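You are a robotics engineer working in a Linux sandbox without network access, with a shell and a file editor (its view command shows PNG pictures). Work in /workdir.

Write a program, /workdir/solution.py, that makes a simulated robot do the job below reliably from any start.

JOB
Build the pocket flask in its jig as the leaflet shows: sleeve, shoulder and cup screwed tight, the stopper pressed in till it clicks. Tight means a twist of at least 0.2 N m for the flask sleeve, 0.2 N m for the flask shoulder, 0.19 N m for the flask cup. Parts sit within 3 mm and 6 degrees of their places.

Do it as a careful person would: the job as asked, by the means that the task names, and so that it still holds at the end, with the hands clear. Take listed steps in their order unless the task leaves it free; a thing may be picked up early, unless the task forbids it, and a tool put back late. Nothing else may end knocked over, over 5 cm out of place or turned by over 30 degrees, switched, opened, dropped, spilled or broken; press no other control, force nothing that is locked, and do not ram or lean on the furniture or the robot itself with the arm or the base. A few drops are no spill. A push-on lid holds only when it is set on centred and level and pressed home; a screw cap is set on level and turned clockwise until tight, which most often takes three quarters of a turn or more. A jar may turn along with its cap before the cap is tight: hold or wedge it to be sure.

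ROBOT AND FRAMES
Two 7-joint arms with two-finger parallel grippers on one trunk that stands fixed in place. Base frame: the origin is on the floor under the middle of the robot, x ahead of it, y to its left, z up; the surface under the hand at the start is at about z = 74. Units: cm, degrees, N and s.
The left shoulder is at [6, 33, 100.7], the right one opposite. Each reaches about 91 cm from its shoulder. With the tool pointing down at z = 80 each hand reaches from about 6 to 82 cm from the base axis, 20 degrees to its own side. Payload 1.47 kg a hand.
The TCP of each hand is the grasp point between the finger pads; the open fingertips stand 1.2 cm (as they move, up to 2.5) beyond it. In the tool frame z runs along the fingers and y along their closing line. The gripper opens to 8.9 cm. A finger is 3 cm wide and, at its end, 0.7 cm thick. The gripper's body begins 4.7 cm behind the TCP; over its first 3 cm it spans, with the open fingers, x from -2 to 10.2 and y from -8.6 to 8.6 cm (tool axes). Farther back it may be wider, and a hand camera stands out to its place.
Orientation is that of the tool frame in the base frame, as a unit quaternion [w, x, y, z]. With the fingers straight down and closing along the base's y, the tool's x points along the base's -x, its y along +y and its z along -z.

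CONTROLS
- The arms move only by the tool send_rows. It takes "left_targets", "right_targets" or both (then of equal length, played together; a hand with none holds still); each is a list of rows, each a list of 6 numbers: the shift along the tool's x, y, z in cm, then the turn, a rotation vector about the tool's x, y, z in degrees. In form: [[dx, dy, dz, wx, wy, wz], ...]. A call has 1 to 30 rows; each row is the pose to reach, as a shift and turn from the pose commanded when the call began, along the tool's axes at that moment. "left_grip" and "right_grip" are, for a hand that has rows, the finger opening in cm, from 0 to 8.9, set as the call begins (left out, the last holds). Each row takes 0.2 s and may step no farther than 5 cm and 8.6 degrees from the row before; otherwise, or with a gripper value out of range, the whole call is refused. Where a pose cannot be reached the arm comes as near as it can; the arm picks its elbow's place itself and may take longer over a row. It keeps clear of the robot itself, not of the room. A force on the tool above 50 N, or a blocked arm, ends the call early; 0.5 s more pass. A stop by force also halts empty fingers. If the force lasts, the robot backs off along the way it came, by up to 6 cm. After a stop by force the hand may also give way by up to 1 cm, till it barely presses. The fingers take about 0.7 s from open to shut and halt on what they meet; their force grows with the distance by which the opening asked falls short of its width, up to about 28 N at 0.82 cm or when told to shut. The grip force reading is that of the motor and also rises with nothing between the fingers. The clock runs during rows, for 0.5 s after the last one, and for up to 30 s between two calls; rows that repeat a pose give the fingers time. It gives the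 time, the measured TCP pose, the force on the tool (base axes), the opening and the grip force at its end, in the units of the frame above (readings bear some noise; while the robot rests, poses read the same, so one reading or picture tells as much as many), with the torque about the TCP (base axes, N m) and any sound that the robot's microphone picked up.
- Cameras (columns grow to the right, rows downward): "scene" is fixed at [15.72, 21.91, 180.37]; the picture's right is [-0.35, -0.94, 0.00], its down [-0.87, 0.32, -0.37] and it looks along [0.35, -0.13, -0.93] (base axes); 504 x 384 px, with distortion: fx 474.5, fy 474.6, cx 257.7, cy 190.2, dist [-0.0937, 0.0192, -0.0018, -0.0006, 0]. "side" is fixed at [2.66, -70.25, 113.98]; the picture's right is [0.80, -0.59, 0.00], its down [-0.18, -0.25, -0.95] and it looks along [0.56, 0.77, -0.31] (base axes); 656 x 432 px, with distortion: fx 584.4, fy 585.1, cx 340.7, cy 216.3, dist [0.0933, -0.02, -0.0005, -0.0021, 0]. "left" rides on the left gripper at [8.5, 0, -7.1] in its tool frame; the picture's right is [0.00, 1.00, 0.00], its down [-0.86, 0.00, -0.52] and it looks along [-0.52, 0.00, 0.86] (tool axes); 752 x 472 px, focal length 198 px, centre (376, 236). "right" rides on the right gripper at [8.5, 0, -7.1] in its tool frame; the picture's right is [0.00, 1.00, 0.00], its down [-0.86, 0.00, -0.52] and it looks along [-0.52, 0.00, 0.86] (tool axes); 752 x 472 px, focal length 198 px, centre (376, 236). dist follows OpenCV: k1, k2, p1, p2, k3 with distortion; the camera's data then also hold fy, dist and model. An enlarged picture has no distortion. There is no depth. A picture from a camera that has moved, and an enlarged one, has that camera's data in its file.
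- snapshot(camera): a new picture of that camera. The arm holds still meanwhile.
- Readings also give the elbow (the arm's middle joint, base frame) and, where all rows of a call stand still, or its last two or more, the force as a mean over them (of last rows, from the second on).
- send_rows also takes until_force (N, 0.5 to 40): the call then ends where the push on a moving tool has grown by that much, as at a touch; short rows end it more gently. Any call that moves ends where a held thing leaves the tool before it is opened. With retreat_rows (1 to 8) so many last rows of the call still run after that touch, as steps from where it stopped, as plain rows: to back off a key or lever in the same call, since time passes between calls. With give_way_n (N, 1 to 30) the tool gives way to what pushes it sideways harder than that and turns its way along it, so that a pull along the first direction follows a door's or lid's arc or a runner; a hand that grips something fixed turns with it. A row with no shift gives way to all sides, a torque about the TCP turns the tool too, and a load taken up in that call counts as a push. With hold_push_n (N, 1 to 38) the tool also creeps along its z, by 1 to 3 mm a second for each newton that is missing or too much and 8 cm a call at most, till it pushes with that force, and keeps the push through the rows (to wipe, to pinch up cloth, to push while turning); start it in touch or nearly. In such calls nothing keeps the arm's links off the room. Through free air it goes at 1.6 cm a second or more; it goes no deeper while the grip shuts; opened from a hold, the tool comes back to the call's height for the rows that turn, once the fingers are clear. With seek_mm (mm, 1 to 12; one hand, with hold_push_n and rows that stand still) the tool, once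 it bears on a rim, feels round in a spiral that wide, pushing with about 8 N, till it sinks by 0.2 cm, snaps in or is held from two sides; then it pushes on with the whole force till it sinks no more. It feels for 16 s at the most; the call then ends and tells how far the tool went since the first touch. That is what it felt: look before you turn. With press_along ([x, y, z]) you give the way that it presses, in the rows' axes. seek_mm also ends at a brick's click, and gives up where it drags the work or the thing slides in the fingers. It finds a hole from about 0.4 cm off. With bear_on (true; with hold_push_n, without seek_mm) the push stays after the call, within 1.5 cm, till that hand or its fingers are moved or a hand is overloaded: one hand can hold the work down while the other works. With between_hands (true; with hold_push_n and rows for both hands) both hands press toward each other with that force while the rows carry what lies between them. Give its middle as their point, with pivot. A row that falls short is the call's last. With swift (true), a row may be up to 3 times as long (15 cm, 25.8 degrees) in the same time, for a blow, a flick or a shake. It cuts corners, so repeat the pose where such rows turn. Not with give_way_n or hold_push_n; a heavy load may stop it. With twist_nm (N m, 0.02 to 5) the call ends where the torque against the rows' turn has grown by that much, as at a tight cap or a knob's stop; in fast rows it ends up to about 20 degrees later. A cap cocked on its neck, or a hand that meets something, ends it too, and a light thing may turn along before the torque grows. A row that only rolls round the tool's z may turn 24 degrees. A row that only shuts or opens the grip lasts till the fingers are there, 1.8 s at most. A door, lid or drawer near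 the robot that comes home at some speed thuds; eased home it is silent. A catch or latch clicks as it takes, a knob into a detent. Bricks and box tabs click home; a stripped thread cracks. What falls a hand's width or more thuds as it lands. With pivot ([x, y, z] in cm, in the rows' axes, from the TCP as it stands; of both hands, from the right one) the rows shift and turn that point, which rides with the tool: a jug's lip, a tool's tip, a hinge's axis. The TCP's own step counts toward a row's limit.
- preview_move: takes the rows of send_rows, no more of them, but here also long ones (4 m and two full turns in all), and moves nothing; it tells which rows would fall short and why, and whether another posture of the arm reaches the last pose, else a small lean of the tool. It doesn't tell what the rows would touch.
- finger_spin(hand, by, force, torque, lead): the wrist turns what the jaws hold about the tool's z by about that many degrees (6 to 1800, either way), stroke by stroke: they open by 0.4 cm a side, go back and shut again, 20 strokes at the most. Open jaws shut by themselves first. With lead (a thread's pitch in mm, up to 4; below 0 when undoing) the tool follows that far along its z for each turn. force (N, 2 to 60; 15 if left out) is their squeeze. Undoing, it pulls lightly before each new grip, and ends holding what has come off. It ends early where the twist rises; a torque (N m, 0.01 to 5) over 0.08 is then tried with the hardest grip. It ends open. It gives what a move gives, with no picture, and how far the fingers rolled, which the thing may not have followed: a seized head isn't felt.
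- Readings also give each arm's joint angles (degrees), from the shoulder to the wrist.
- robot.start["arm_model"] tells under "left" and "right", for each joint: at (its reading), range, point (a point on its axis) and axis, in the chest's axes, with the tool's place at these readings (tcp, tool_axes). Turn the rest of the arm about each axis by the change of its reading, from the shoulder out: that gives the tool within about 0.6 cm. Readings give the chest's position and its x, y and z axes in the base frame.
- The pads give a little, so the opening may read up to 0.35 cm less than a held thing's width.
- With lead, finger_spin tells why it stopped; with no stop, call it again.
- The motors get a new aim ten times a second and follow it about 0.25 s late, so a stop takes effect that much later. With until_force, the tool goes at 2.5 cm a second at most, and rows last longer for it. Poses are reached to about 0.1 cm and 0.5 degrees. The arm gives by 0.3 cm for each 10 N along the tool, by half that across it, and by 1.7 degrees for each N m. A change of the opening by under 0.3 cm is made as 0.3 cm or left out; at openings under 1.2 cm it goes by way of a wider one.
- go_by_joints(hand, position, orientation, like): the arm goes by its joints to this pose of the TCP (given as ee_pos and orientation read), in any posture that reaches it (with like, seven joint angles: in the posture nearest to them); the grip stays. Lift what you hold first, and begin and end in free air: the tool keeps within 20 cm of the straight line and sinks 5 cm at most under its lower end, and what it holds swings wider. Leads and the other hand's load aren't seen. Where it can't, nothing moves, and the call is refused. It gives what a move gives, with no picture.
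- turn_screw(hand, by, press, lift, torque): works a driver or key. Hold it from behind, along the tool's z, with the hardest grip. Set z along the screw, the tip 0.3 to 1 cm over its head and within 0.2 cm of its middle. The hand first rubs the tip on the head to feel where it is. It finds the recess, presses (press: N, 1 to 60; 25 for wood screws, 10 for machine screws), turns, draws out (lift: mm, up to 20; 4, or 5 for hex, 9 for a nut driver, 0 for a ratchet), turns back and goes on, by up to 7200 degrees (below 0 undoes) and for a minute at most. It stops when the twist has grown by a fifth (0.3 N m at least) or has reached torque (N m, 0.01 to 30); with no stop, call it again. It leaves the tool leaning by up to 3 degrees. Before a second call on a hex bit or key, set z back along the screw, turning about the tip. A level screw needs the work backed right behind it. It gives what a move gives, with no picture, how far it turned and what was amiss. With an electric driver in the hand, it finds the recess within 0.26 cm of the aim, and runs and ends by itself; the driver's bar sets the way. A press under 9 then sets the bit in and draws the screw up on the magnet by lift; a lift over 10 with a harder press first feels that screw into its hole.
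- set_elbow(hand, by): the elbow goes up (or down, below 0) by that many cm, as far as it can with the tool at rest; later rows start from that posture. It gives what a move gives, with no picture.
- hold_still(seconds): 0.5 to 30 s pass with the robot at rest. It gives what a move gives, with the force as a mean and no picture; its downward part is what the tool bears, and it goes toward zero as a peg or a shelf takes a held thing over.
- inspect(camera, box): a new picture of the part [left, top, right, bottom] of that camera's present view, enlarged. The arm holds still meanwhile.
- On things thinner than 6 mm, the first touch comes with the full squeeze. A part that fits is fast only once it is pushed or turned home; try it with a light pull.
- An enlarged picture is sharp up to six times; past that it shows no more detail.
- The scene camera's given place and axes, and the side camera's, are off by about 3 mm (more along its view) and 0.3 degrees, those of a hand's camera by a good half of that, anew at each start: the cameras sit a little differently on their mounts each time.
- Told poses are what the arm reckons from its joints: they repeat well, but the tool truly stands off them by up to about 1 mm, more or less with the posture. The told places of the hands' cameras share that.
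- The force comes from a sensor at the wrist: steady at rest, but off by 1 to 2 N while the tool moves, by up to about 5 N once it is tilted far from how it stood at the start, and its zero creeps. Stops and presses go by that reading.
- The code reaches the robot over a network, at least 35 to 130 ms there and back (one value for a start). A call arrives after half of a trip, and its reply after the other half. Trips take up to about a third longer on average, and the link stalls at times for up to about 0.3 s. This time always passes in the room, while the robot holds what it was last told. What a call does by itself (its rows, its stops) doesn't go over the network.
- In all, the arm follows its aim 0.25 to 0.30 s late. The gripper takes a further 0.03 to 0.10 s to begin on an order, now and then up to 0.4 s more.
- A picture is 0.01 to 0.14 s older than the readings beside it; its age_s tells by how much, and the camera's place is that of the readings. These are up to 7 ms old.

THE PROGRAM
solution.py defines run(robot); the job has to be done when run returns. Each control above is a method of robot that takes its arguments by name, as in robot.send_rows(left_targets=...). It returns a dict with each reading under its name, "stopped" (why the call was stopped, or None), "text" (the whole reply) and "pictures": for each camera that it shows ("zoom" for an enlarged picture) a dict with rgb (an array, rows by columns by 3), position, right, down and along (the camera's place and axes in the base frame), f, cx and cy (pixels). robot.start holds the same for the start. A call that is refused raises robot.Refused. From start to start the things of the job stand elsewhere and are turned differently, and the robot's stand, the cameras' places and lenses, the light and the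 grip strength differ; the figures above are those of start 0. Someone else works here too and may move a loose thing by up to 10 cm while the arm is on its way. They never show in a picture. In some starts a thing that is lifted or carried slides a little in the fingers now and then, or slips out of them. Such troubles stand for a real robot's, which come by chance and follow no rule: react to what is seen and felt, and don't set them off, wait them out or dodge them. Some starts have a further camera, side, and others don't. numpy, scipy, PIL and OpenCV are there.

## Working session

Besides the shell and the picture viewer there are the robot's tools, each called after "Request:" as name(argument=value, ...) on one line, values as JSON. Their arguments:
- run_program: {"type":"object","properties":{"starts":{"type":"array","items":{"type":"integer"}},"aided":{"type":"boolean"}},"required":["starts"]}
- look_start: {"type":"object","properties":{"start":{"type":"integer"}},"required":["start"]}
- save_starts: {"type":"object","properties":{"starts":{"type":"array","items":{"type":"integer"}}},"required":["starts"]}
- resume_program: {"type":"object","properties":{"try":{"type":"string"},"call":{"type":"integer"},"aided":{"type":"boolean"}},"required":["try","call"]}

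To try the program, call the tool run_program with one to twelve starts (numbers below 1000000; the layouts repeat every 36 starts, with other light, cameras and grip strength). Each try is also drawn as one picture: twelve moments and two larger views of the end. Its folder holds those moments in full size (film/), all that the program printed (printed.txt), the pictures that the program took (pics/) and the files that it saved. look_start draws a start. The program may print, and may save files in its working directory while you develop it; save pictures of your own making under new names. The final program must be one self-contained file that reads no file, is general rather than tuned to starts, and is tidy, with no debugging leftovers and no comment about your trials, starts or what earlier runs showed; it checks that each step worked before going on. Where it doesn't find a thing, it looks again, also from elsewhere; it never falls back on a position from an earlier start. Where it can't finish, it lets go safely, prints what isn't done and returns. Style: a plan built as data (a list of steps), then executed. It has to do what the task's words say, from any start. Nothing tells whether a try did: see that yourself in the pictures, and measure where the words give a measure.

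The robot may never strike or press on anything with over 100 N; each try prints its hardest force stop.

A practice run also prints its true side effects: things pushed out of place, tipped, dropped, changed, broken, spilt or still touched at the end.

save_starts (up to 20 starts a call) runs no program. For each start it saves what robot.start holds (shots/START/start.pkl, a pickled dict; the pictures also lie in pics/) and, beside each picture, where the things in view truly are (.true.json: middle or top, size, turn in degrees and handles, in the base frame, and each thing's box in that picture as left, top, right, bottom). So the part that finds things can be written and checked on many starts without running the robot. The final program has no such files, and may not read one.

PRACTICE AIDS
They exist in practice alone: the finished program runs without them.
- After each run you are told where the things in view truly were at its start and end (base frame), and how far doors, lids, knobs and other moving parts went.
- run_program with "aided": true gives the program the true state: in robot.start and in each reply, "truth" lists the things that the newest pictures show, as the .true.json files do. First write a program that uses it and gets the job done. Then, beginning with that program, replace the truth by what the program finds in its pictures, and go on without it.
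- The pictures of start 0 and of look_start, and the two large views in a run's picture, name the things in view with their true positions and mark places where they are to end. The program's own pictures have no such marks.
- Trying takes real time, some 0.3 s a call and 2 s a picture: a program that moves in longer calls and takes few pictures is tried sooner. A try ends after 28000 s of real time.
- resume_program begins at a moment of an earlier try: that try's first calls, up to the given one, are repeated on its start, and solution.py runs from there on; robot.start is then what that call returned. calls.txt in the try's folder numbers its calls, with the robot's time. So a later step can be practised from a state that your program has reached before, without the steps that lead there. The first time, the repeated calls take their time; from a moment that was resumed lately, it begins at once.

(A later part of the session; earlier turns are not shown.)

```bash
cd /workdir && cat src/h_work.py
```

```text
# ---------------------------------------------------------------- the work

PITCH = 3.5                 # of the threads, mm
LEAST_TWIST = 0.3           # what has to do if the fingers slip before a part's own twist is reached
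TRIES = 10


class Builder:
    def __init__(self, robot):
        self.robot = robot
        self.arms = [Arm(robot, "left"), Arm(robot, "right")]
        self.bench = Bench()
        self.trusted = False    # whether the loose parts are thought to be where the bench has them
        self.surveys = 0
        self.built = []         # the parts that are home
        self.holder = None      # the arm that holds a part
        self.load = None        # that part's step
        self.grasp = None       # its pose in the tool frame
        self.stray = None       # the part that may have got onto the jig unseen

    @property
    def jig(self):
        return self.bench.things[JIG]

    @property
    def held(self):
        return self.holder.pose @ self.grasp

    def stack(self, without=None):
        return [(shape, self.bench.things[shape]) for shape in [JIG] + self.built if shape is not without]

    # -------- getting about

    def balls(self, arm, opening):
        """The hand and what it holds."""
        hand = hand_balls(round(opening, 1))
        return np.r_[hand, load_balls(self.load.part, self.grasp)] if arm is self.holder else hand

    def travel(self, arm, goal, opening=None):
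        """Goes up, across and down by feel to a stance, no higher over the things between than it takes."""
        balls = self.balls(arm, max(opening or 0, arm.opening))

        def room(stances, doubt=0):
            return self.bench.room([stance.pose for stance in stances], balls, doubt=doubt).min()

        start, goal, routes = arm.stance, arm.unwound(goal), []
        limit = max(STRETCH - 1, *(np.linalg.norm(arm.posture(end.pose)[0]) for end in (start, goal)))
        at_ends = min(1.5, room([start, goal]) - 0.1)
        between = min(1.5, room([start.at_height(125), goal.at_height(125)]) - 0.1)
        for height in start.p[2] + np.arange(0, 45, 1.5):
            stops = [start.at_height(height), goal.at_height(max(height, goal.p[2]))]
            if max(abs(start.tilt), abs(goal.tilt)) > 20 and abs(goal.yaw - start.yaw) > 30:
                stops[1:1] = [Stance(stop.p, stop.yaw) for stop in stops]   # it turns with the fingers down
            up, across, down = ([arm.drawn_in(stance, limit) for stance in leg] for leg in
                                (arm.line(stops[0]), arm.line(*stops[1:], start=stops[0]), arm.line(goal, start=stops[-1])))
            lack = max(at_ends - room(up + down), 0) + max(between - room(across, doubt=2 if arm is self.holder else 10), 0)
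            routes.append((lack, up + across, down if height > goal.p[2] + 0.1 else []))
            if not lack or height > 120:
                break
        lack, over, down = min(routes, key=lambda route: route[0])
        arm.follow(over, opening, ease=True, **({"until_force": 5} if lack else {}))
        arm.follow(down, until_force=5)

    def rest(self, arm):
        """Where a hand waits: up and to its own side."""
        return Stance(np.array([46, max(arm.sign * self.bench.middle + 33, 27) * arm.sign, 103.0]), 180 - 90 * arm.sign)

    def park(self, arm):
        if np.linalg.norm(arm.pose.p - self.rest(arm).p) > 1:
            self.travel(arm, self.rest(arm))
            if abs(arm.read("joint angles")[2]) > 60:
                arm.take_posture(ELBOW_UP)

    def go(self, arm, stance, opening):
        """Brings one hand to a stance, with the other one out of its way."""
        for other in self.arms:
            if other is not arm:
                self.park(other)
        self.travel(arm, stance, opening)

    # -------- looking round

    def view(self, point, side=None):
        """Brings a hand's camera over a point, if it can from the given side; returns that arm."""
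        cost, arm, stance = easiest_view(self.bench, self.arms, point, side)
        if cost >= NEVER:
            raise Trouble("no hand gets there to look")
        self.go(arm, stance, 8.9)
        return arm

    def look_round(self):
        """Pictures of the whole bench from above, half of them by each hand, from other places each time."""
        shift, pictures = (0, 3, -3)[self.surveys % 3], []
        if not self.surveys:
            for arm in self.arms:
                arm.take_posture(ELBOW_UP, self.rest(arm).pose)
        self.surveys += 1
        for arm, (outer, inner) in zip(self.arms, ((28, 4), (-26, 0))):
            for x, y, yaw in [(x, outer, 90) for x in (42, 54, 66)] + [(x, inner, 70) for x in (66, 54, 42)]:
                stance = Stance(np.array([x + shift, y - arm.sign * abs(shift), 101.0]), 180 + yaw * arm.sign, 31)
                self.go(arm, arm.drawn_in(stance, STRETCH - 1), 8.9)
                pictures.append(arm.look())
        return pictures

    def survey(self, wanted):
        """Finds the loose parts, and looks closer at the wanted one and at the liner, whose glass is hard to make out."""
        known = {shape: pose for shape, pose in self.bench.things.items() if shape in FIXTURES + self.built}
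        self.trusted = False
        benches = [replace(bench, shunned=self.bench.shunned) for bench in read_bench(self.look_round(), known, wanted)]
        self.bench, self.arms[0].outermost = benches[0], benches[0].wall - 13.5
        liner = {} if LINER in known or wanted is LINER else {LINER: self.look_closer(LINER)}
        for bench in benches:
            self.bench = bench.having(liner)
            with suppress(Trouble):
                self.look_closer(wanted)
                self.trusted = True
                return
        raise Unseen(wanted)

    def look_closer(self, part):
        """Makes out how a part lies, if need be from a second side; returns its pose."""
        pose, side = self.bench.things.get(part), None
        for _ in range(2 if pose else 0):
            arm = self.view(np.r_[part.spot(pose)[:2], part.top(pose)], side)
            if self.sight_loose(arm, part, any_way=True):
                return self.bench.things[part]
            side = arm.pose.R[:, 1]
        raise Unseen(part)

    def sight_sleeve(self):
        """Tells the sleeve's top from its bottom by the thread that shows inside."""
        pose = self.bench.things[SLEEVE]
        ends = [(easiest_view(self.bench, self.arms, end([0, 0, SLEEVE.height]), end.axis if lies(end) else None), end)
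                for end in (pose, SLEEVE.flipped(pose)) if end.axis[2] > -0.7]
        for (cost, arm, stance), end in sorted(ends, key=lambda entry: entry[0][0]):
            if cost >= NEVER:
                break
            self.go(arm, stance, 8.9)
            picture = arm.look(end([0, 0, SLEEVE.height]), 5)
            guess, _ = search(picture, SLEEVE_END, end, grid((X, 2.4, 0.12), (Y, 2.4, 0.12)), grid((Z, 6, 2)), 0.12)
            fit = refine([picture], SLEEVE_END, guess, [X, Y, 0.1 * Z], [3 * Z])
            _, thread = search(picture, SLEEVE_THREAD, fit.pose, grid((fit.pose.axis, 0.3, 0.02)), step=0.05)
            self.note("end", round(cost, 1), round(fit.match, 2), round(thread, 2))
            if fit.match > 0.48 and abs(thread - 0.3) > 0.05:
                self.bench.things[SLEEVE] = fit.pose if thread > 0.3 else SLEEVE.flipped(fit.pose)
                return
        raise Unseen(SLEEVE)

    def calibrate(self, arm):
        """Looks at the jig from two opposite sides, which tells its place and how the camera sits."""
        fits, axes = [], []
        for side in (90, 270):
            stance = Stance(self.jig([0, 0, 11]), heading(self.jig.p - arm.shoulder) + side)
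            self.go(arm, arm.drawn_in(stance, STRETCH - 1), 7)
            picture = arm.look(self.jig([0, 0, 2]), 5)
            guess, _ = search(picture, JIG, self.jig, grid((X, 1.0, 0.1), (Y, 1.0, 0.1)), span(6, 2)[:, None] * Z)
            fits.append(refine([picture], JIG, guess, [X, Y, Z], [3 * Z]))
            axes.append(picture.tool.R)
        if min(fit.match for fit in fits) < 0.6:
            del self.bench.things[JIG]
            raise Trouble("the jig does not show clearly")
        answer = np.linalg.lstsq(np.vstack([np.c_[X, Y, -R] for R in axes]),
                                 np.concatenate([fit.pose.p - BENCH * Z for fit in fits]), rcond=None)[0]
        arm.mount = arm.mount + answer[2:]
        arm.axis = np.r_[answer[:2], BENCH]
        self.bench.things[JIG] = Pose(arm.axis, fits[-1].pose.R)

    # -------- taking a part

    def sight_loose(self, arm, part, any_way=False):
        """Measures a part's place from close by, with any_way also its tilt; tells whether it showed."""
        pose = self.bench.things[part]
        picture = arm.look(part.middle(pose), np.hypot(part.radius, part.height / 2) + 1.5 + any_way)
        others = self.bench.near(part.middle(pose), without=part)
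        if part.long and lies(pose):
            fit = find_lying(picture, part, pose, part is not SLEEVE, others)
        elif not part.long and part is not RING and (any_way or not self.bench.stands(part)):
            fit = find_fallen(picture, part, part.spot(pose), others)
        else:
            guess, _ = search(picture, part, pose, grid((X, 1.2, 0.1), (Y, 1.2, 0.1)), grid((Z, 6 * (part is RING), 2)),
                              others=others)
            fit = refine([picture], part, guess, [X, Y], [3 * Z], others)
            if fit.match < 0.55:
                fit = find_askew(picture, part, pose, others)
        self.note("loose", part.name, part.middle(fit.pose), fit.pose.axis, round(fit.match, 2))
        if fit.match < (0.45 if part is LINER else 0.55):
            return False
        ends_alike = part is SPRING and fit.pose.axis @ pose.axis < -0.5
        self.bench.things[part] = part.flipped(fit.pose) if ends_alike else fit.pose
        return True

    def shun(self, part, stance, why):
        """Notes that the part could not be taken from this stance, and that it has to be found anew."""
        self.bench.shunned += (stance,)
        self.stray = part if self.bench.on_jig(part) else None
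        del self.bench.things[part]
        return Trouble(why)

    def pick(self, way):
        """Takes a part, after a close look at it, and lifts it."""
        step, arm, part, pose = way.step, way.arm, way.step.part, self.bench.things[way.step.part]
        top, yaw, on_jig = part.top(pose), way.pick_yaw, self.bench.on_jig(part)
        self.note("way", part.name, way.arm.side, np.array([way.cost, way.lean, way.pick_yaw, way.put_yaw]), way.goal.p)
        self.go(arm, step.stance(pose, yaw, way.lean).at_height(top + 4.5), step.width + 1.6)
        if not on_jig:
            if not self.sight_loose(arm, part):
                raise Unseen(part)
            if angle_between(self.bench.things[part].axis, pose.axis) > 30:
                raise Trouble("it lies otherwise than it seemed to")
            pose = self.bench.things[part]
        stance = step.stance(pose, yaw + wrap(heading(pose.axis) - yaw, 180) * lies(pose), way.lean)
        arm.move(stance.at_height(top + 3))
        if arm.feel(stance.p, force=4, step=0.45) and arm.pose.p[2] > stance.p[2] + 0.2:
            raise self.shun(part, stance, "the fingers met something beside it")
        self.grasp = arm.pose.inverse @ pose
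        self.grasp = self.grasp.shifted(-(self.grasp([0, 0, step.hold])[1] + step.offset) * Y)
        arm.grip(step.width - (1.4 if step.soft else 0.9))
        self.note("grip", arm.opening, arm.read("grip_force"), arm.force)
        if abs(arm.opening - step.width) > 0.4 and not step.soft:
            arm.grip(step.width + 1.2)
            raise self.shun(part, stance, "the fingers do not hold it as meant")
        if on_jig and step.twist:
            arm.call("finger_spin", by=-720, force=25, lead=-PITCH)
        self.holder, self.load, self.stray, arm.heard = arm, step, part, ""
        del self.bench.things[part]
        arm.move(arm.stance.shifted(3 * Z), step=1.0)

    def sight_held(self):
        """Measures how the part sits in the fingers, in which it may have slid."""
        arm, step, pose = self.holder, self.load, self.held
        part = step.part.all_round if step.fallen else step.part
        picture = arm.look(part.middle(pose), np.hypot(part.radius, part.height / 2) + 1)
        across = arm.pose.R[:, 1]
        ahead = np.cross(across, pose.axis)
        squash = np.eye(3) - np.outer(across, across) * step.soft * (1 - (arm.opening + 0.05) / step.width)
        pose = Pose(pose.p, squash @ pose.R)
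        turns = [3 * pose.axis] * (step.way_round is not None)
        fit = refine([picture], part, pose, [0.05 * ahead, 0.1 * across, 0.02 * pose.axis], turns)
        if fit.match < 0.7:
            guess, _ = search(picture, part, pose.shifted(-0.4 * pose.axis), grid((ahead, 1.0, 0.1), (pose.axis, 1.2, 0.1)),
                              span(18, 3)[:, None] * across)
            slid = refine([picture], part, guess, [ahead, 0.1 * across, pose.axis], [5 * across] + turns)
            fit = slid if slid.match > max(0.5, fit.match + 0.15) else fit
        if fit.match < 0.35:
            raise Trouble("it does not show between the fingers")
        pose = Pose(fit.pose.p, Rotation.from_matrix(np.linalg.solve(squash, fit.pose.R)).as_matrix())
        self.grasp = arm.pose.inverse @ (find_facing(picture, part, pose) if part in (FOOT, RING) else pose)

    def let_go(self):
        """Opens the fingers and draws them clear of the part."""
        arm, step, pose = self.holder, self.load, self.held
        if step.soft:
            arm.grip(step.width + 0.02)     # it springs back and slides down between the fingers
        arm.grip(step.width + 1.2)
        self.holder, self.bench.things[step.part] = None, pose
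        if abs(arm.stance.tilt) > 35:
            arm.move(arm.stance.shifted(2 * Z - 4 * arm.aim.axis), step=2)
        else:
            arm.move(arm.drawn_in(arm.stance.at_height(step.part.top(pose) + 4.5), STRETCH + 0.3), step=1.5)

    def level(self, place, turn_by=0.0):
        """The stance in which the held part stands upright at this place."""
        now = self.holder.stance
        lean = np.degrees(np.arcsin(self.held.axis @ turn(now.yaw * Z) @ -X))
        stance = Stance(np.zeros(3), now.yaw + turn_by, now.tilt + lean)
        return stance.shifted(place - stance.pose.R @ self.grasp.p)

    def put_down(self, way):
        """Sets the held part down on the bench at the way's goal."""
        arm, step, goal = way.arm, way.step, way.goal
        stance = step.stance(goal, way.put_yaw, way.lean)
        self.travel(arm, stance.shifted(4 * Z))
        with suppress(Trouble):
            self.sight_held()
        if goal.axis[2] > 0.99:
            stance = self.level(goal.p)
        arm.move(stance.shifted(3 * Z), step=1.5)
        arm.feel(stance.p - (0 if step.soft else 0.2 if step.fallen else 0.6) * Z, step=0.2)
        self.let_go()
        self.bench.things[step.part] = Pose(goal.p, upright(self.bench.things[step.part])) if goal.axis[2] > 0.99 else goal
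        self.stray = None

    def carry(self, way):
        if way.arm:
            self.pick(way)
            self.put_down(way)

    def with_room(self, part, steps, plan_way):
        """The way that plan_way(bench) gives, if need be after moving a neighbour of the part away."""
        way = plan_way(self.bench)
        other = way.cost > 8 and in_the_way(self.bench, part, steps, plan_way)
        if not other:
            return way
        self.carry(choose_way(self.bench, self.arms, other, spots_beside(self.bench, self.arms, other.part, 4)))
        return plan_way(self.bench)

    def set_right(self, steps):
        """Stands the first step's part up if it lies on its side or on its head."""
        part = steps[0].part
        step = replace(steps[0], wall=0.0, soft=part in (CUSHION, SEAL), fallen=not part.long)
        if part is SLEEVE:
            self.sight_sleeve()
        for moves_left in range(4, -1, -1):
            if self.bench.stands(part):
                return
            way = moves_left and self.with_room(part, steps, lambda bench: way_to_right(bench, self.arms, step))
            if not way or not way.arm:
                raise Trouble("it cannot be stood up")
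            self.carry(way)
            if part.flat and lies(way.goal):    # it topples over its lower edge
                self.bench.things[part] = resting(part, part.spot(way.goal) - 0.8 * part.radius * unit(way.goal.axis * [1, 1, 0]))
            if step.fallen:
                self.look_closer(part)

    def bring_within_reach(self, steps):
        """Moves the next part aside if it is hard to take, and before a tall one goes on, all that it would hinder."""
        for k, step in enumerate(steps if steps[0].part.long else steps[:1]):
            if self.bench.stands(step.part):
                self.carry(self.with_room(step.part, steps, lambda bench: way_in_time(bench, self.arms, step, steps[:k])))

    # -------- fitting a part

    def sight_mark(self):
        """Where the holding hand's camera, standing as it does, sees the axis that the part has to go on."""
        arm, mark = self.holder, self.load.mark
        pose = Pose(np.r_[arm.axis[:2], self.bench.things[mark].p[2]], self.bench.things[mark].R)
        picture = arm.look(pose([0, 0, mark.height]), mark.radius + 1)
        others = self.stack(mark) + [(self.load.part, self.held)]
        guess, _ = search(picture, mark, pose, grid((X, 0.25, 0.05), (Y, 0.25, 0.05)), step=0.05, others=others)
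        fit = refine([picture], mark, guess, [0.2 * X, 0.2 * Y], others=others, reach=0.08)
        return (fit.pose.p if fit.match > 0.45 else arm.axis)[:2]

    def lower(self, axis, lowest, force):
        """Lets the held part down along the axis until it meets this force or is at the lowest height."""
        arm = self.holder
        for height in [*np.arange(self.held.p[2] - 4, lowest + 1.5, -4.0), lowest]:
            if arm.feel(np.r_[axis, height] - arm.pose.R @ self.grasp.p, force, step=0.2 if height == lowest else 0.3):
                return

    def seat(self, way):
        """Brings the held part over the jig and lowers it onto its seat, feeling for the way in if it bears on a rim."""
        step, arm, part = way.step, way.arm, way.step.part
        top, rest = self.bench.top, BENCH + step.seat + step.early
        overs = [arm.drawn_in(aside(step.stance(Pose(np.r_[arm.axis[:2], top + rise]), way.put_yaw, way.lean)), STRETCH)
                 for rise in np.arange(1.7, 14)]
        room = self.bench.room([over.pose for over in overs], self.balls(arm, arm.opening))
        for _ in range(3):
            self.travel(arm, overs[np.minimum(room, 1).argmax()])
            self.sight_held()
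            axis = self.sight_mark()
            facing = heading(self.held.R[:, 0])
            turn_by = (wrap(heading(self.jig.R[:, 0]) - facing, 60) if part is FOOT
                       else 0 if step.way_round is None else wrap(step.way_round - facing))
            stance = self.level(np.r_[axis, top + 0.6], turn_by)
            arm.move(stance.at_height(max(stance.p[2] + 1.1, arm.aim.p[2])), stance, step=1.5)
            lowest = rest if part is SPRING or step.soft else rest - 0.4
            self.lower(axis, lowest, force=3)
            self.note("put", self.held.p - arm.axis, arm.force)
            if self.held.p[2] > rest + 0.2 and not step.soft:
                self.lower(axis, lowest, force=9)
                self.note("firm", self.held.p - arm.axis, arm.force)
            if self.held.p[2] > rest + 0.25 and not step.soft:
                arm.bear(8, rows=5, seek_mm=3)
                self.note("seek", self.held.p - arm.axis, arm.force, arm.reading["stopped"])
            if self.held.p[2] < rest + 0.3 or step.soft:
                return
            arm.move(arm.stance.shifted((top + 1.7 - self.held.p[2]) * Z), step=1.0)
        raise Trouble("it does not go down to its seat")

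    def press(self):
        arm = self.holder
        for force in (24, 30, 36):
            arm.bear(force, rows=10)
            self.note("press", force, self.held.p - arm.axis, arm.force, arm.heard)
            if "click" in arm.heard or "snap" in arm.heard:
                return
        self.let_go()
        raise Trouble("it does not click")

    def reach_round(self, step, height, yaws, opening):
        """Sets the open fingers upright round the part that stands at this height on the jig; returns the arm."""
        stances = [step.stance(Pose(self.jig([0, 0, height])), yaw, 0) for yaw in yaws]
        _, arm, stance = easiest(self.bench, self.arms, stances, opening, self.bench.stack)
        stance = stance.shifted(arm.axis - self.jig.p)
        self.go(arm, arm.drawn_in(stance.at_height(self.bench.top + 3), STRETCH + 0.3), opening)
        arm.feel(stance.p, force=4, step=0.45)
        return arm

    def nudge(self, step):
        """Centres a soft part that sits askew, by shutting the fingers to its width from three sides."""
        for side in (0, 60, 120):
            arm = self.reach_round(step, step.seat, side + np.array([-10, 0, 10, 170, 180, 190]), step.width + 2.6)
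            for slack in (1.5, 0.7, 0.05, 1.5):
                arm.grip(step.width + slack)
            arm.move(arm.drawn_in(arm.stance.at_height(self.bench.top + 4.5), STRETCH + 0.3), step=1.5)
        return arm

    def screw(self, step):
        """Turns the part until it is tight, with a fresh, upright grip if the hand leans."""
        arm = self.holder
        if abs(arm.stance.tilt) > 2.5:
            self.let_go()
            arm = self.reach_round(step, step.seat + step.early, range(0, 360, 10), step.width + 1.6)
            self.holder, self.grasp = arm, arm.pose.inverse @ Pose(arm.axis + (step.seat + step.early) * Z)
        rolled = 0
        for twist in (step.twist, step.twist, LEAST_TWIST, LEAST_TWIST):
            arm.call("finger_spin", by=720, force=25, torque=twist, lead=PITCH)
            rolled += arm.reading["fingers rolled"]
            self.note("spin", self.held.p - arm.axis, rolled, arm.reading["stopped"], arm.force, arm.reading.get("heard"))
            if "twist" in str(arm.reading["stopped"]) and rolled > 400:
                return
        self.let_go()
        raise Trouble("it does not screw down")

    def sight_on_jig(self, step, enough, arm=None):
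        """Fits the part on the jig, from several sides until the match is enough; the arm, if given, stands ready to look."""
        part, others, best = step.part, self.stack(), Fit(self.jig, 0.0)
        for side in [None] * bool(arm) + [Y, -Y]:
            if side is not None:
                arm = self.view(self.jig([0, 0, max(step.seat + part.height, self.bench.top - BENCH)]), side)
            home = Pose(arm.axis + step.seat * Z, turn((step.way_round or 0) * Z))
            picture = arm.look(home([0, 0, part.height]), part.radius + 2)
            shifts = grid((X, 0.3, 0.05), (Y, 0.3, 0.05), (Z, 0.45, 0.15)) + 0.3 * Z
            guess, _ = search(picture, part, home, shifts, step=0.05, others=others)
            if part is RING:
                guess = find_facing(picture, part, guess, others)
            fit = refine([picture], part, guess, [X, Y, Z], [5 * X, 5 * Y, 3 * Z], others)
            if fit.match < 0.75:
                askew = find_askew(picture, part, Pose(home.p + 0.6 * Z, guess.R), others)
                fit = askew if askew.match > fit.match + 0.1 else fit
            off = part.middle(fit.pose) - part.middle(home)
            self.note("check", off, round(angle_between(fit.pose.axis, Z), 1), round(heading(fit.pose.R[:, 0]), 1), round(fit.match, 2))
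            if fit.match > best.match and off[2] > -0.3:
                best = Fit(Pose(self.jig([0, 0, step.seat]) + off, fit.pose.R), fit.match)
            if best.match > enough:
                break
        return best

    def check(self, step, arm):
        """Makes sure by eye that the part is home; if not, notes where on the jig it lies."""
        home, enough = Pose(self.jig([0, 0, step.seat]), turn((step.way_round or 0) * Z)), 0.7 if step.soft else 0.6
        fit = self.sight_on_jig(step, enough, arm)
        self.peek(step, "after")
        off, turned = fit.pose.p - home.p, step.way_round and wrap(heading(fit.pose.R[:, 0]) - step.way_round)
        if fit.match > enough:
            self.bench.things[step.part] = Pose(fit.pose.p, upright(fit.pose))
            if off[2] > step.slack or np.hypot(*off[:2]) > 0.35 or angle_between(fit.pose.axis, Z) > 4.5 or abs(turned or 0) > 2.5:
                raise Trouble("it sits askew")
        elif not (step.twist or step.pressed):      # those were felt to be home
            del self.bench.things[step.part]
            raise Trouble("it does not show on the jig")
        self.bench.things[step.part] = home

    # -------- the steps

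    def fit(self, steps):
        """One try at the first of these steps, from wherever its part is now."""
        step = steps[0]
        if not self.bench.on_jig(step.part):
            if not self.trusted or step.part not in self.bench.things:
                self.survey(step.part)
            for arm in self.arms[::-1]:
                if arm.axis is None:
                    self.calibrate(arm)
            self.set_right(steps)
            self.bring_within_reach(steps)
        elif step.soft:
            return self.check(step, self.nudge(step))
        way = way_home(self.bench, self.arms, step)
        if not way.arm:
            raise Trouble("there is no way to take it")
        self.pick(way)
        self.seat(way)
        if step.pressed:
            self.press()
        if step.twist:
            self.screw(step)
        arm = self.holder
        self.let_go()
        self.check(step, arm)

    def free_hands(self):
        """Sets down what a hand still holds."""
        arm, step = self.holder, self.load
        if arm and (step.soft or arm.opening > step.width - 0.6):
            self.put_down(way_back(self.bench, arm, step, self.held))
        self.holder = None

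    def recover(self, step):
        """After a trouble: frees the hands and finds the part, plainly on the jig, else on the bench, else dimly on the jig."""
        self.free_hands()
        if self.bench.on_jig(step.part):
            return
        fit = self.sight_on_jig(step, 0.78) if self.stray is step.part else Fit(None, 0.0)
        self.stray = None
        if fit.match <= 0.78:
            try:
                return self.survey(step.part)
            except Trouble:
                if fit.match < 0.6:
                    raise
        self.bench.things[step.part] = Pose(fit.pose.p, upright(fit.pose))

    def build(self, plan):
        """Works through the plan; returns the steps that could not be done."""
        for k, step in enumerate(plan):
            for attempt in range(TRIES):
                try:
                    if attempt:
                        self.recover(step)
                    self.fit(plan[k:])
                    self.built.append(step.part)
                    print(f"{step.part.name}: done")
                    break
                except Trouble as trouble:
                    print(f"{step.part.name}: {trouble}")
                    self.note("TROUBLE", step.part.name, trouble)
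            else:
                return plan[k:]
        return []

    def stand_back(self):
        """Leaves the hands empty and clear of the work."""
        for _ in range(2):
            with suppress(Trouble):
                self.free_hands()
                for arm in self.arms:
                    self.park(arm)


PLAN = [
    Step(FOOT, JIG, seat=1.2, hold=1.1, most_lean=0),
    Step(SPRING, FOOT, seat=2.8, hold=1.0, early=0.65, slack=0.6),
    Step(CUSHION, FOOT, seat=4.0, hold=1.1, wall=0.75),
    Step(LINER, CUSHION, seat=4.85, hold=8.0),
    Step(SPACER, LINER, seat=14.7, hold=0.2),
    Step(SLEEVE, JIG, seat=3.4, hold=11.0, early=0.55, twist=0.5),
    Step(SEAL, LINER, seat=16.75, hold=0.2, early=0.67, soft=True),
    Step(SHOULDER, SLEEVE, seat=16.1, hold=0.85, early=0.55, twist=0.5),
    Step(RING, SHOULDER, seat=17.9, hold=0.1, way_round=-89),
    Step(STOPPER, SHOULDER, seat=18.9, hold=1.4, early=0.1, pressed=True),
    Step(BEAKER, RING, seat=19.45, hold=1.0),
    Step(CUP, RING, seat=18.5, hold=0.9, early=0.55, twist=0.4),
]


def run(robot):
    builder = Builder(robot)
    left = builder.build(PLAN)
    builder.stand_back()
    print("Not done: " + ", ".join(step.part.name for step in left) if left else "The flask is built.")
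```

```bash
cd /workdir && cat src/a_geom.py src/b_shapes.py
```

```text
"""Builds the pocket flask in its jig, in the leaflet's order. Units: cm, degrees, N, N m."""
from contextlib import suppress
from dataclasses import dataclass, field, replace
from functools import cache, cached_property
from itertools import product

import cv2
import numpy as np
from scipy import ndimage
from scipy.optimize import least_squares
from scipy.spatial.transform import Rotation

X, Y, Z = np.eye(3)
BENCH = 74.0


class Trouble(Exception):
    """A step did not go as meant; it may be tried again."""


class Unseen(Trouble):
    def __init__(self, part):
        super().__init__(f"the {part.name} does not show where it was looked for")


# ---------------------------------------------------------------- geometry

def turn(vector):
    """Rotation matrix of a rotation vector in degrees."""
    return cv2.Rodrigues(np.radians(np.array(vector, float)))[0]


def unit(v):
    return v / np.maximum(np.linalg.norm(v, axis=-1, keepdims=True), 1e-9)


def wrap(angle, period=360):
    return (angle + period / 2) % period - period / 2


def heading(v):
    return float(np.degrees(np.arctan2(v[1], v[0])))


def angle_between(a, b):
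    return float(np.degrees(np.arccos(np.clip(unit(a) @ unit(b), -1, 1))))


def span(reach, step):
    """Even steps from -reach to reach, with zero among them."""
    return step * np.arange(-int(reach / step), int(reach / step) + 1)


def compass(count):
    """So many level directions, evenly spread."""
    angles = np.linspace(0, 2 * np.pi, count, endpoint=False)
    return np.c_[np.cos(angles), np.sin(angles), np.zeros(count)]


@dataclass(frozen=True, eq=False)
class Pose:
    p: np.ndarray
    R: np.ndarray = field(default_factory=lambda: np.eye(3))

    def __call__(self, points):
        return np.asarray(points, float) @ self.R.T + self.p

    def __matmul__(self, other):
        return Pose(self(other.p), self.R @ other.R)

    @property
    def inverse(self):
        return Pose(-self.p @ self.R, self.R.T)

    @property
    def axis(self):
        return self.R[:, 2]

    def shifted(self, by):
        return Pose(self.p + by, self.R)

    def turned(self, vector, about):
        rotation = turn(vector)
        return Pose(about + rotation @ (self.p - about), rotation @ self.R)


def lies(pose):
    return abs(pose.axis[2]) < 0.7


def upright(pose):
    """The axes of a part that stands upright and faces the same way."""
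    return turn(heading(pose.R[:, 0]) * Z)


@dataclass(frozen=True, eq=False)
class Stance:
    """A tool pose: fingers down, turned by yaw, then swung toward the camera's side by tilt."""
    p: np.ndarray
    yaw: float
    tilt: float = 0.0

    @cached_property
    def pose(self):
        return Pose(self.p, turn(self.yaw * Z) @ np.diag([-1.0, 1.0, -1.0]) @ turn(self.tilt * Y))

    def shifted(self, by):
        return Stance(self.p + by, self.yaw, self.tilt)

    def at_height(self, z):
        return self.shifted((z - self.p[2]) * Z)


# ---------------------------------------------------------------- the things on the bench

@dataclass(eq=False)
class Shape:
    """A turned body. Its frame has the origin in the middle of its underside and z up."""
    name: str
    colour: tuple
    section: list           # closed half section as (radius, height) corners
    rims: list              # the corners that show as edges in a picture
    walls: list = ()        # pairs of corners whose surface shows as an outline
    lines: list = ()        # straight edges, as pairs of points
    bends: list = ()        # corners that show only where they are part of the outline
    under: list = ()        # more rims, which show when it has fallen over
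    lying: float = 90       # its tilt when it lies on its side

    @cached_property
    def radius(self):
        return max(r for r, _ in self.section)

    @cached_property
    def height(self):
        return max(z for _, z in self.section)

    @property
    def long(self):
        return self.height > 3 * self.radius

    @property
    def flat(self):
        return self.height < 0.6 * self.radius

    @cached_property
    def all_round(self):
        """The shape with the edges that show from any side."""
        def apart(corners, others):
            return [a for a in corners if all(np.hypot(a[0] - b[0], a[1] - b[1]) > 0.11 for b in others)]

        walls = [(a, b) for a, b in zip(self.section, self.section[1:]) if b[1] - a[1] > 0.3]
        rims = [*self.under, *apart(self.rims, self.under)]
        bends = apart([end for wall in walls for end in wall], rims)
        return replace(self, rims=rims, walls=walls, bends=bends) if self.under else self

    @cached_property
    def _filled(self):
        grid = np.zeros((int(self.height * 50) + 5, int(self.radius * 50) + 3), np.uint8)
        cv2.fillPoly(grid, [np.int32(np.round(np.array(self.section) * 50 + [0, 2]))], 1)
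        return cv2.erode(grid, np.ones((3, 3), np.uint8)) > 0

    def middle(self, pose):
        return pose([0, 0, self.height / 2])

    def spot(self, pose):
        """The point of the bench under its middle."""
        return np.r_[self.middle(pose)[:2], BENCH]

    def flipped(self, pose):
        """The pose turned end for end."""
        return pose @ Pose(self.height * Z, turn(180 * Y))

    def top(self, pose):
        """The height of its highest point."""
        up = min(abs(pose.axis[2]), 1)
        return self.middle(pose)[2] + up * self.height / 2 + np.sqrt(1 - up ** 2) * self.radius

    def distance(self, points):
        """How far points in its frame are from the cylinder round it; below 0 inside."""
        out = np.hypot(points[..., 0], points[..., 1]) - self.radius
        up = np.abs(points[..., 2] - self.height / 2) - self.height / 2
        return np.hypot(np.maximum(out, 0), np.maximum(up, 0)) + np.minimum(np.maximum(out, up), 0)

    def hides(self, points, eye):
        """Which of the points this body hides from the eye, both given in its frame."""
        along = np.arange(0.12, np.hypot(2 * self.radius, self.height), 0.05)
        ray = points[:, None] + along[:, None] * unit(eye - points)[:, None]
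        rows, columns = self._filled.shape
        row = np.clip(np.round(ray[..., 2] * 50).astype(int) + 2, 0, rows - 1)
        column = np.minimum(np.round(np.hypot(ray[..., 0], ray[..., 1]) * 50).astype(int), columns - 1)
        return self._filled[row, column].any(1)

    def edges(self, eye, gap=0.15):
        """Points and directions of the edges that show from the eye, in the body's frame."""
        points, ways, lines = [], [], list(self.lines)
        for r, z in [*self.rims, *self.bends]:
            outward = compass(max(32, int(2 * np.pi * r / gap)))
            circle = r * outward + z * Z
            kept = ~self.hides(circle, 2 * circle - eye) if (r, z) in self.bends else slice(None)
            points.append(circle[kept])
            ways.append(np.cross(Z, outward[kept]))
        for (r0, z0), (r1, z1) in self.walls:
            cosine = (r0 + (eye[2] - z0) * (r1 - r0) / (z1 - z0)) / max(np.hypot(*eye[:2]), 1e-6)
            if abs(cosine) < 0.95:
                for a in np.arctan2(eye[1], eye[0]) + np.arccos(cosine) * np.array([-1, 1]):
                    lines.append([(r * np.cos(a), r * np.sin(a), z) for r, z in ((r0, z0), (r1, z1))])
        for a, b in np.array(lines, float):
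            count = max(2, int(np.linalg.norm(b - a) / gap))
            points.append(a + np.linspace(0.1, 0.9, count)[:, None] * (b - a))
            ways.append(np.tile(unit(b - a), (count, 1)))
        points, ways = np.concatenate(points), np.concatenate(ways)
        shown = ~self.hides(points, eye)
        return points[shown], ways[shown]

    def skin(self, eye):
        """Points of the surface that face the eye, in the body's frame."""
        corners, points = np.array(self.section), []
        for a, b in zip(corners, np.roll(corners, -1, axis=0)):
            (dr, dz), count = unit(b - a), int(np.linalg.norm(b - a) + 0.87)
            for r, z in a + np.outer((np.arange(count) + 0.5) / count, b - a):
                outward = compass(int(6 * r) + 4)
                points.append((r * outward + z * Z)[(dz * outward - dr * Z) @ unit(eye) > 0.6])
        points = np.concatenate(points)
        return points[~self.hides(points, eye)]


def resting(shape, spot, toward=0.0, tilt=0.0):
    """The pose of a shape that touches the floor with its middle over a spot, tilted toward this heading."""
    axes = turn(toward * Z) @ turn(tilt * Y)
    lowest = min(z * axes[2, 2] - r * abs(axes[2, 0]) for r, z in shape.section)
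    return Pose(spot - lowest * Z - axes[:, 2] * [1, 1, 0] * shape.height / 2, axes)


def hexagon(radius, z):
    corners = radius * compass(6) + z * Z
    return list(zip(corners, np.roll(corners, 1, axis=0)))


BLACK, WHITE, TEAL = (26, 29, 30), (175, 181, 188), (50, 106, 122)

JIG = Shape(
    "jig", WHITE,
    section=[(0, 0), (3.99, 0), (3.99, 2.0), (2.97, 2.0), (2.97, 1.2), (0, 1.2)],
    rims=[(3.99, 2.0)], lines=hexagon(2.955, 2.0))
STAND = Shape(
    "round stand", WHITE,
    section=[(0, 0), (3.03, 0), (3.03, 2.8), (2.45, 2.8), (2.45, 0.8), (0, 0.8)],
    rims=[(3.03, 2.8), (2.45, 2.8)])
BOSS = Shape("boss for the carrying ring", WHITE, section=[(0, 0), (2.25, 0), (2.25, 2.8), (0, 2.8)], rims=[(2.25, 2.8)])
PEG = Shape("peg", WHITE, section=[(0, 0), (0.75, 0), (0.75, 1.6), (0, 1.6)], rims=[(0.75, 1.6)])
FIXTURES = [JIG, STAND, BOSS, PEG]

FOOT = Shape(
    "flask foot", BLACK,
    section=[(0, 0), (2.48, 0), (2.48, 0.9), (2.88, 0.9), (2.88, 2.2), (2.62, 2.2), (2.62, 3.1), (2.55, 3.2),
             (2.41, 3.2), (2.32, 2.95), (2.32, 1.63), (0.76, 1.63), (0.76, 2.4), (0.55, 2.7), (0, 2.7)],
    rims=[(2.88, 2.2), (2.55, 3.2), (2.41, 3.2), (2.32, 1.63), (0.55, 2.7)], under=[(2.88, 0.9)])
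FOOT_HEXAGON = Shape("foot's hexagon", BLACK, FOOT.section, rims=[], lines=hexagon(2.86, 0.1))
SPRING = Shape(
    "foot spring", (95, 108, 110),
    section=[(0.84, 0), (0.98, 0), (0.98, 1.6), (0.84, 1.6)],
    rims=[(0.85, 1.53), (0.95, 1.53), (0.95, 0.2)], walls=[((0.95, 0), (0.95, 1.6))])
COILS = replace(SPRING, rims=[(0.95, z) for z in np.linspace(0.03, 1.57, 12)])
CUSHION = Shape(
    "liner cushion", (78, 37, 35),
    section=[(0, 0), (2.26, 0), (2.26, 0.6), (2.59, 0.6), (2.59, 2.2), (2.39, 2.2), (2.33, 0.8), (0, 0.8)],
    rims=[(2.585, 2.2), (2.39, 2.2), (2.59, 0.6)], walls=[((2.59, 0.6), (2.59, 2.2))], under=[(2.26, 0)])
LINER = Shape(
    "glass liner", (143, 144, 148),
    section=[(0, 0), (1.9, 0), (2.26, 0.7), (2.26, 9.77), (1.48, 10.8), (1.48, 12.36), (1.33, 12.5), (1.27, 12.5),
             (1.12, 12.36), (1.12, 9), (0, 9)],
    rims=[(1.48, 12.36), (1.12, 12.36)], bends=[(2.26, 9.77), (2.26, 0.7), (1.9, 0)],
    walls=[((2.26, 0.7), (2.26, 9.77)), ((2.26, 9.77), (1.48, 10.8)), ((1.48, 10.8), (1.48, 12.36))])
SPACER = Shape(
    "spacer ring", (166, 166, 156),
    section=[(2.27, 0), (2.62, 0), (2.62, 0.85), (2.445, 1.2), (1.8, 1.2), (1.8, 0.75)],
    rims=[(2.445, 1.2), (1.8, 1.2), (2.62, 0.85), (2.62, 0)], under=[(2.27, 0)])
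SLEEVE = Shape(
    "flask sleeve", TEAL,
    section=[(2.8, 0), (2.92, 0), (2.92, 13.3), (2.885, 13.4), (2.67, 13.4), (2.67, 0.3)],
    rims=[(2.885, 13.4), (2.67, 13.4), (2.92, 0.05), (2.8, 0)], walls=[((2.92, 0), (2.92, 13.3))])
SLEEVE_END = Shape("sleeve's end", TEAL, SLEEVE.section, rims=[(2.9, 13.38)], walls=[((2.92, 9), (2.92, 13.3))])
SLEEVE_THREAD = Shape("thread in the sleeve's top", TEAL, SLEEVE.section, rims=[(2.62, 12.8)])
SEAL = Shape(
    "neck seal", WHITE,
    section=[(1.55, 0), (1.85, 0), (1.85, 0.8), (1.75, 0.9), (1.08, 0.9), (1.08, 0.6), (1.55, 0.6)],
    rims=[(1.85, 0.8), (1.75, 0.9), (1.08, 0.9), (1.85, 0.05)], under=[(1.8, 0), (1.53, 0.1), (1.08, 0.62)])
SHOULDER = Shape(
    "flask shoulder", BLACK,
    section=[(2.34, 0), (2.6, 0), (2.6, 0.8), (2.88, 0.8), (2.88, 1.55), (2.69, 1.83), (2.37, 1.83), (2.37, 3.3),
             (2.28, 3.4), (1.94, 3.4), (1.94, 3.9), (1.83, 4.0), (1.34, 4.0), (1.23, 3.9), (1.23, 1.8), (2.3, 1.7)],
    rims=[(2.88, 1.55), (2.69, 1.83), (2.28, 3.4), (1.94, 3.9), (1.83, 4.0), (1.34, 4.0), (1.23, 3.9)],
    under=[(2.34, 0), (2.56, 0), (2.88, 0.8), (1.23, 1.8)], lying=108)
RING = Shape(
    "carrying ring", (180, 157, 79),
    section=[(2.4, 0), (2.87, 0), (2.87, 0.6), (2.4, 0.6)],
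    rims=[(2.87, 0.6), (2.4, 0.6)],
    lines=[((2.9, y, 0.3), (4.2, y, 0.3)) for y in (-1.07, -0.66, 0.66, 1.07)]
    + [((x, -0.5, 0.3), (x, 0.5, 0.3)) for x in (4.52, 4.9)])
RING_LOOP = replace(RING, rims=[])
STOPPER = Shape(
    "flask stopper", (165, 60, 57),
    section=[(0, 0), (1.11, 0), (1.22, 0.14), (1.22, 1.2), (1.6, 1.2), (1.6, 2.48), (1.47, 2.6), (0, 2.6)],
    rims=[(1.6, 2.48), (1.47, 2.6), (1.6, 1.2)], walls=[((1.6, 1.2), (1.6, 2.48))],
    under=[(1.11, 0), (1.22, 0.14), (1.22, 1.2)])
BEAKER = Shape(
    "inner beaker", WHITE,
    section=[(2.02, 0), (2.21, 0), (2.21, 2.35), (2.11, 2.6), (0, 2.6), (0, 2.38), (1.82, 2.38), (2.02, 2.18)],
    rims=[(2.11, 2.6), (2.21, 0.1)], walls=[((2.21, 0), (2.21, 2.35))], under=[(2.24, 0), (2.03, 0.05), (2.02, 2.18)])
CUP = Shape(
    "flask cup", TEAL,
    section=[(2.42, 0), (2.73, 0), (2.73, 3.65), (2.615, 4.0), (0, 4.0), (0, 3.78), (2.22, 3.78), (2.42, 3.58)],
    rims=[(2.615, 4.0), (2.73, 0.15)], walls=[((2.73, 0), (2.73, 3.65))], under=[(2.74, 0.05), (2.42, 0.06), (2.42, 3.58)])
PARTS = [FOOT, SPRING, CUSHION, LINER, SPACER, SLEEVE, SEAL, SHOULDER, RING, STOPPER, BEAKER, CUP]
```

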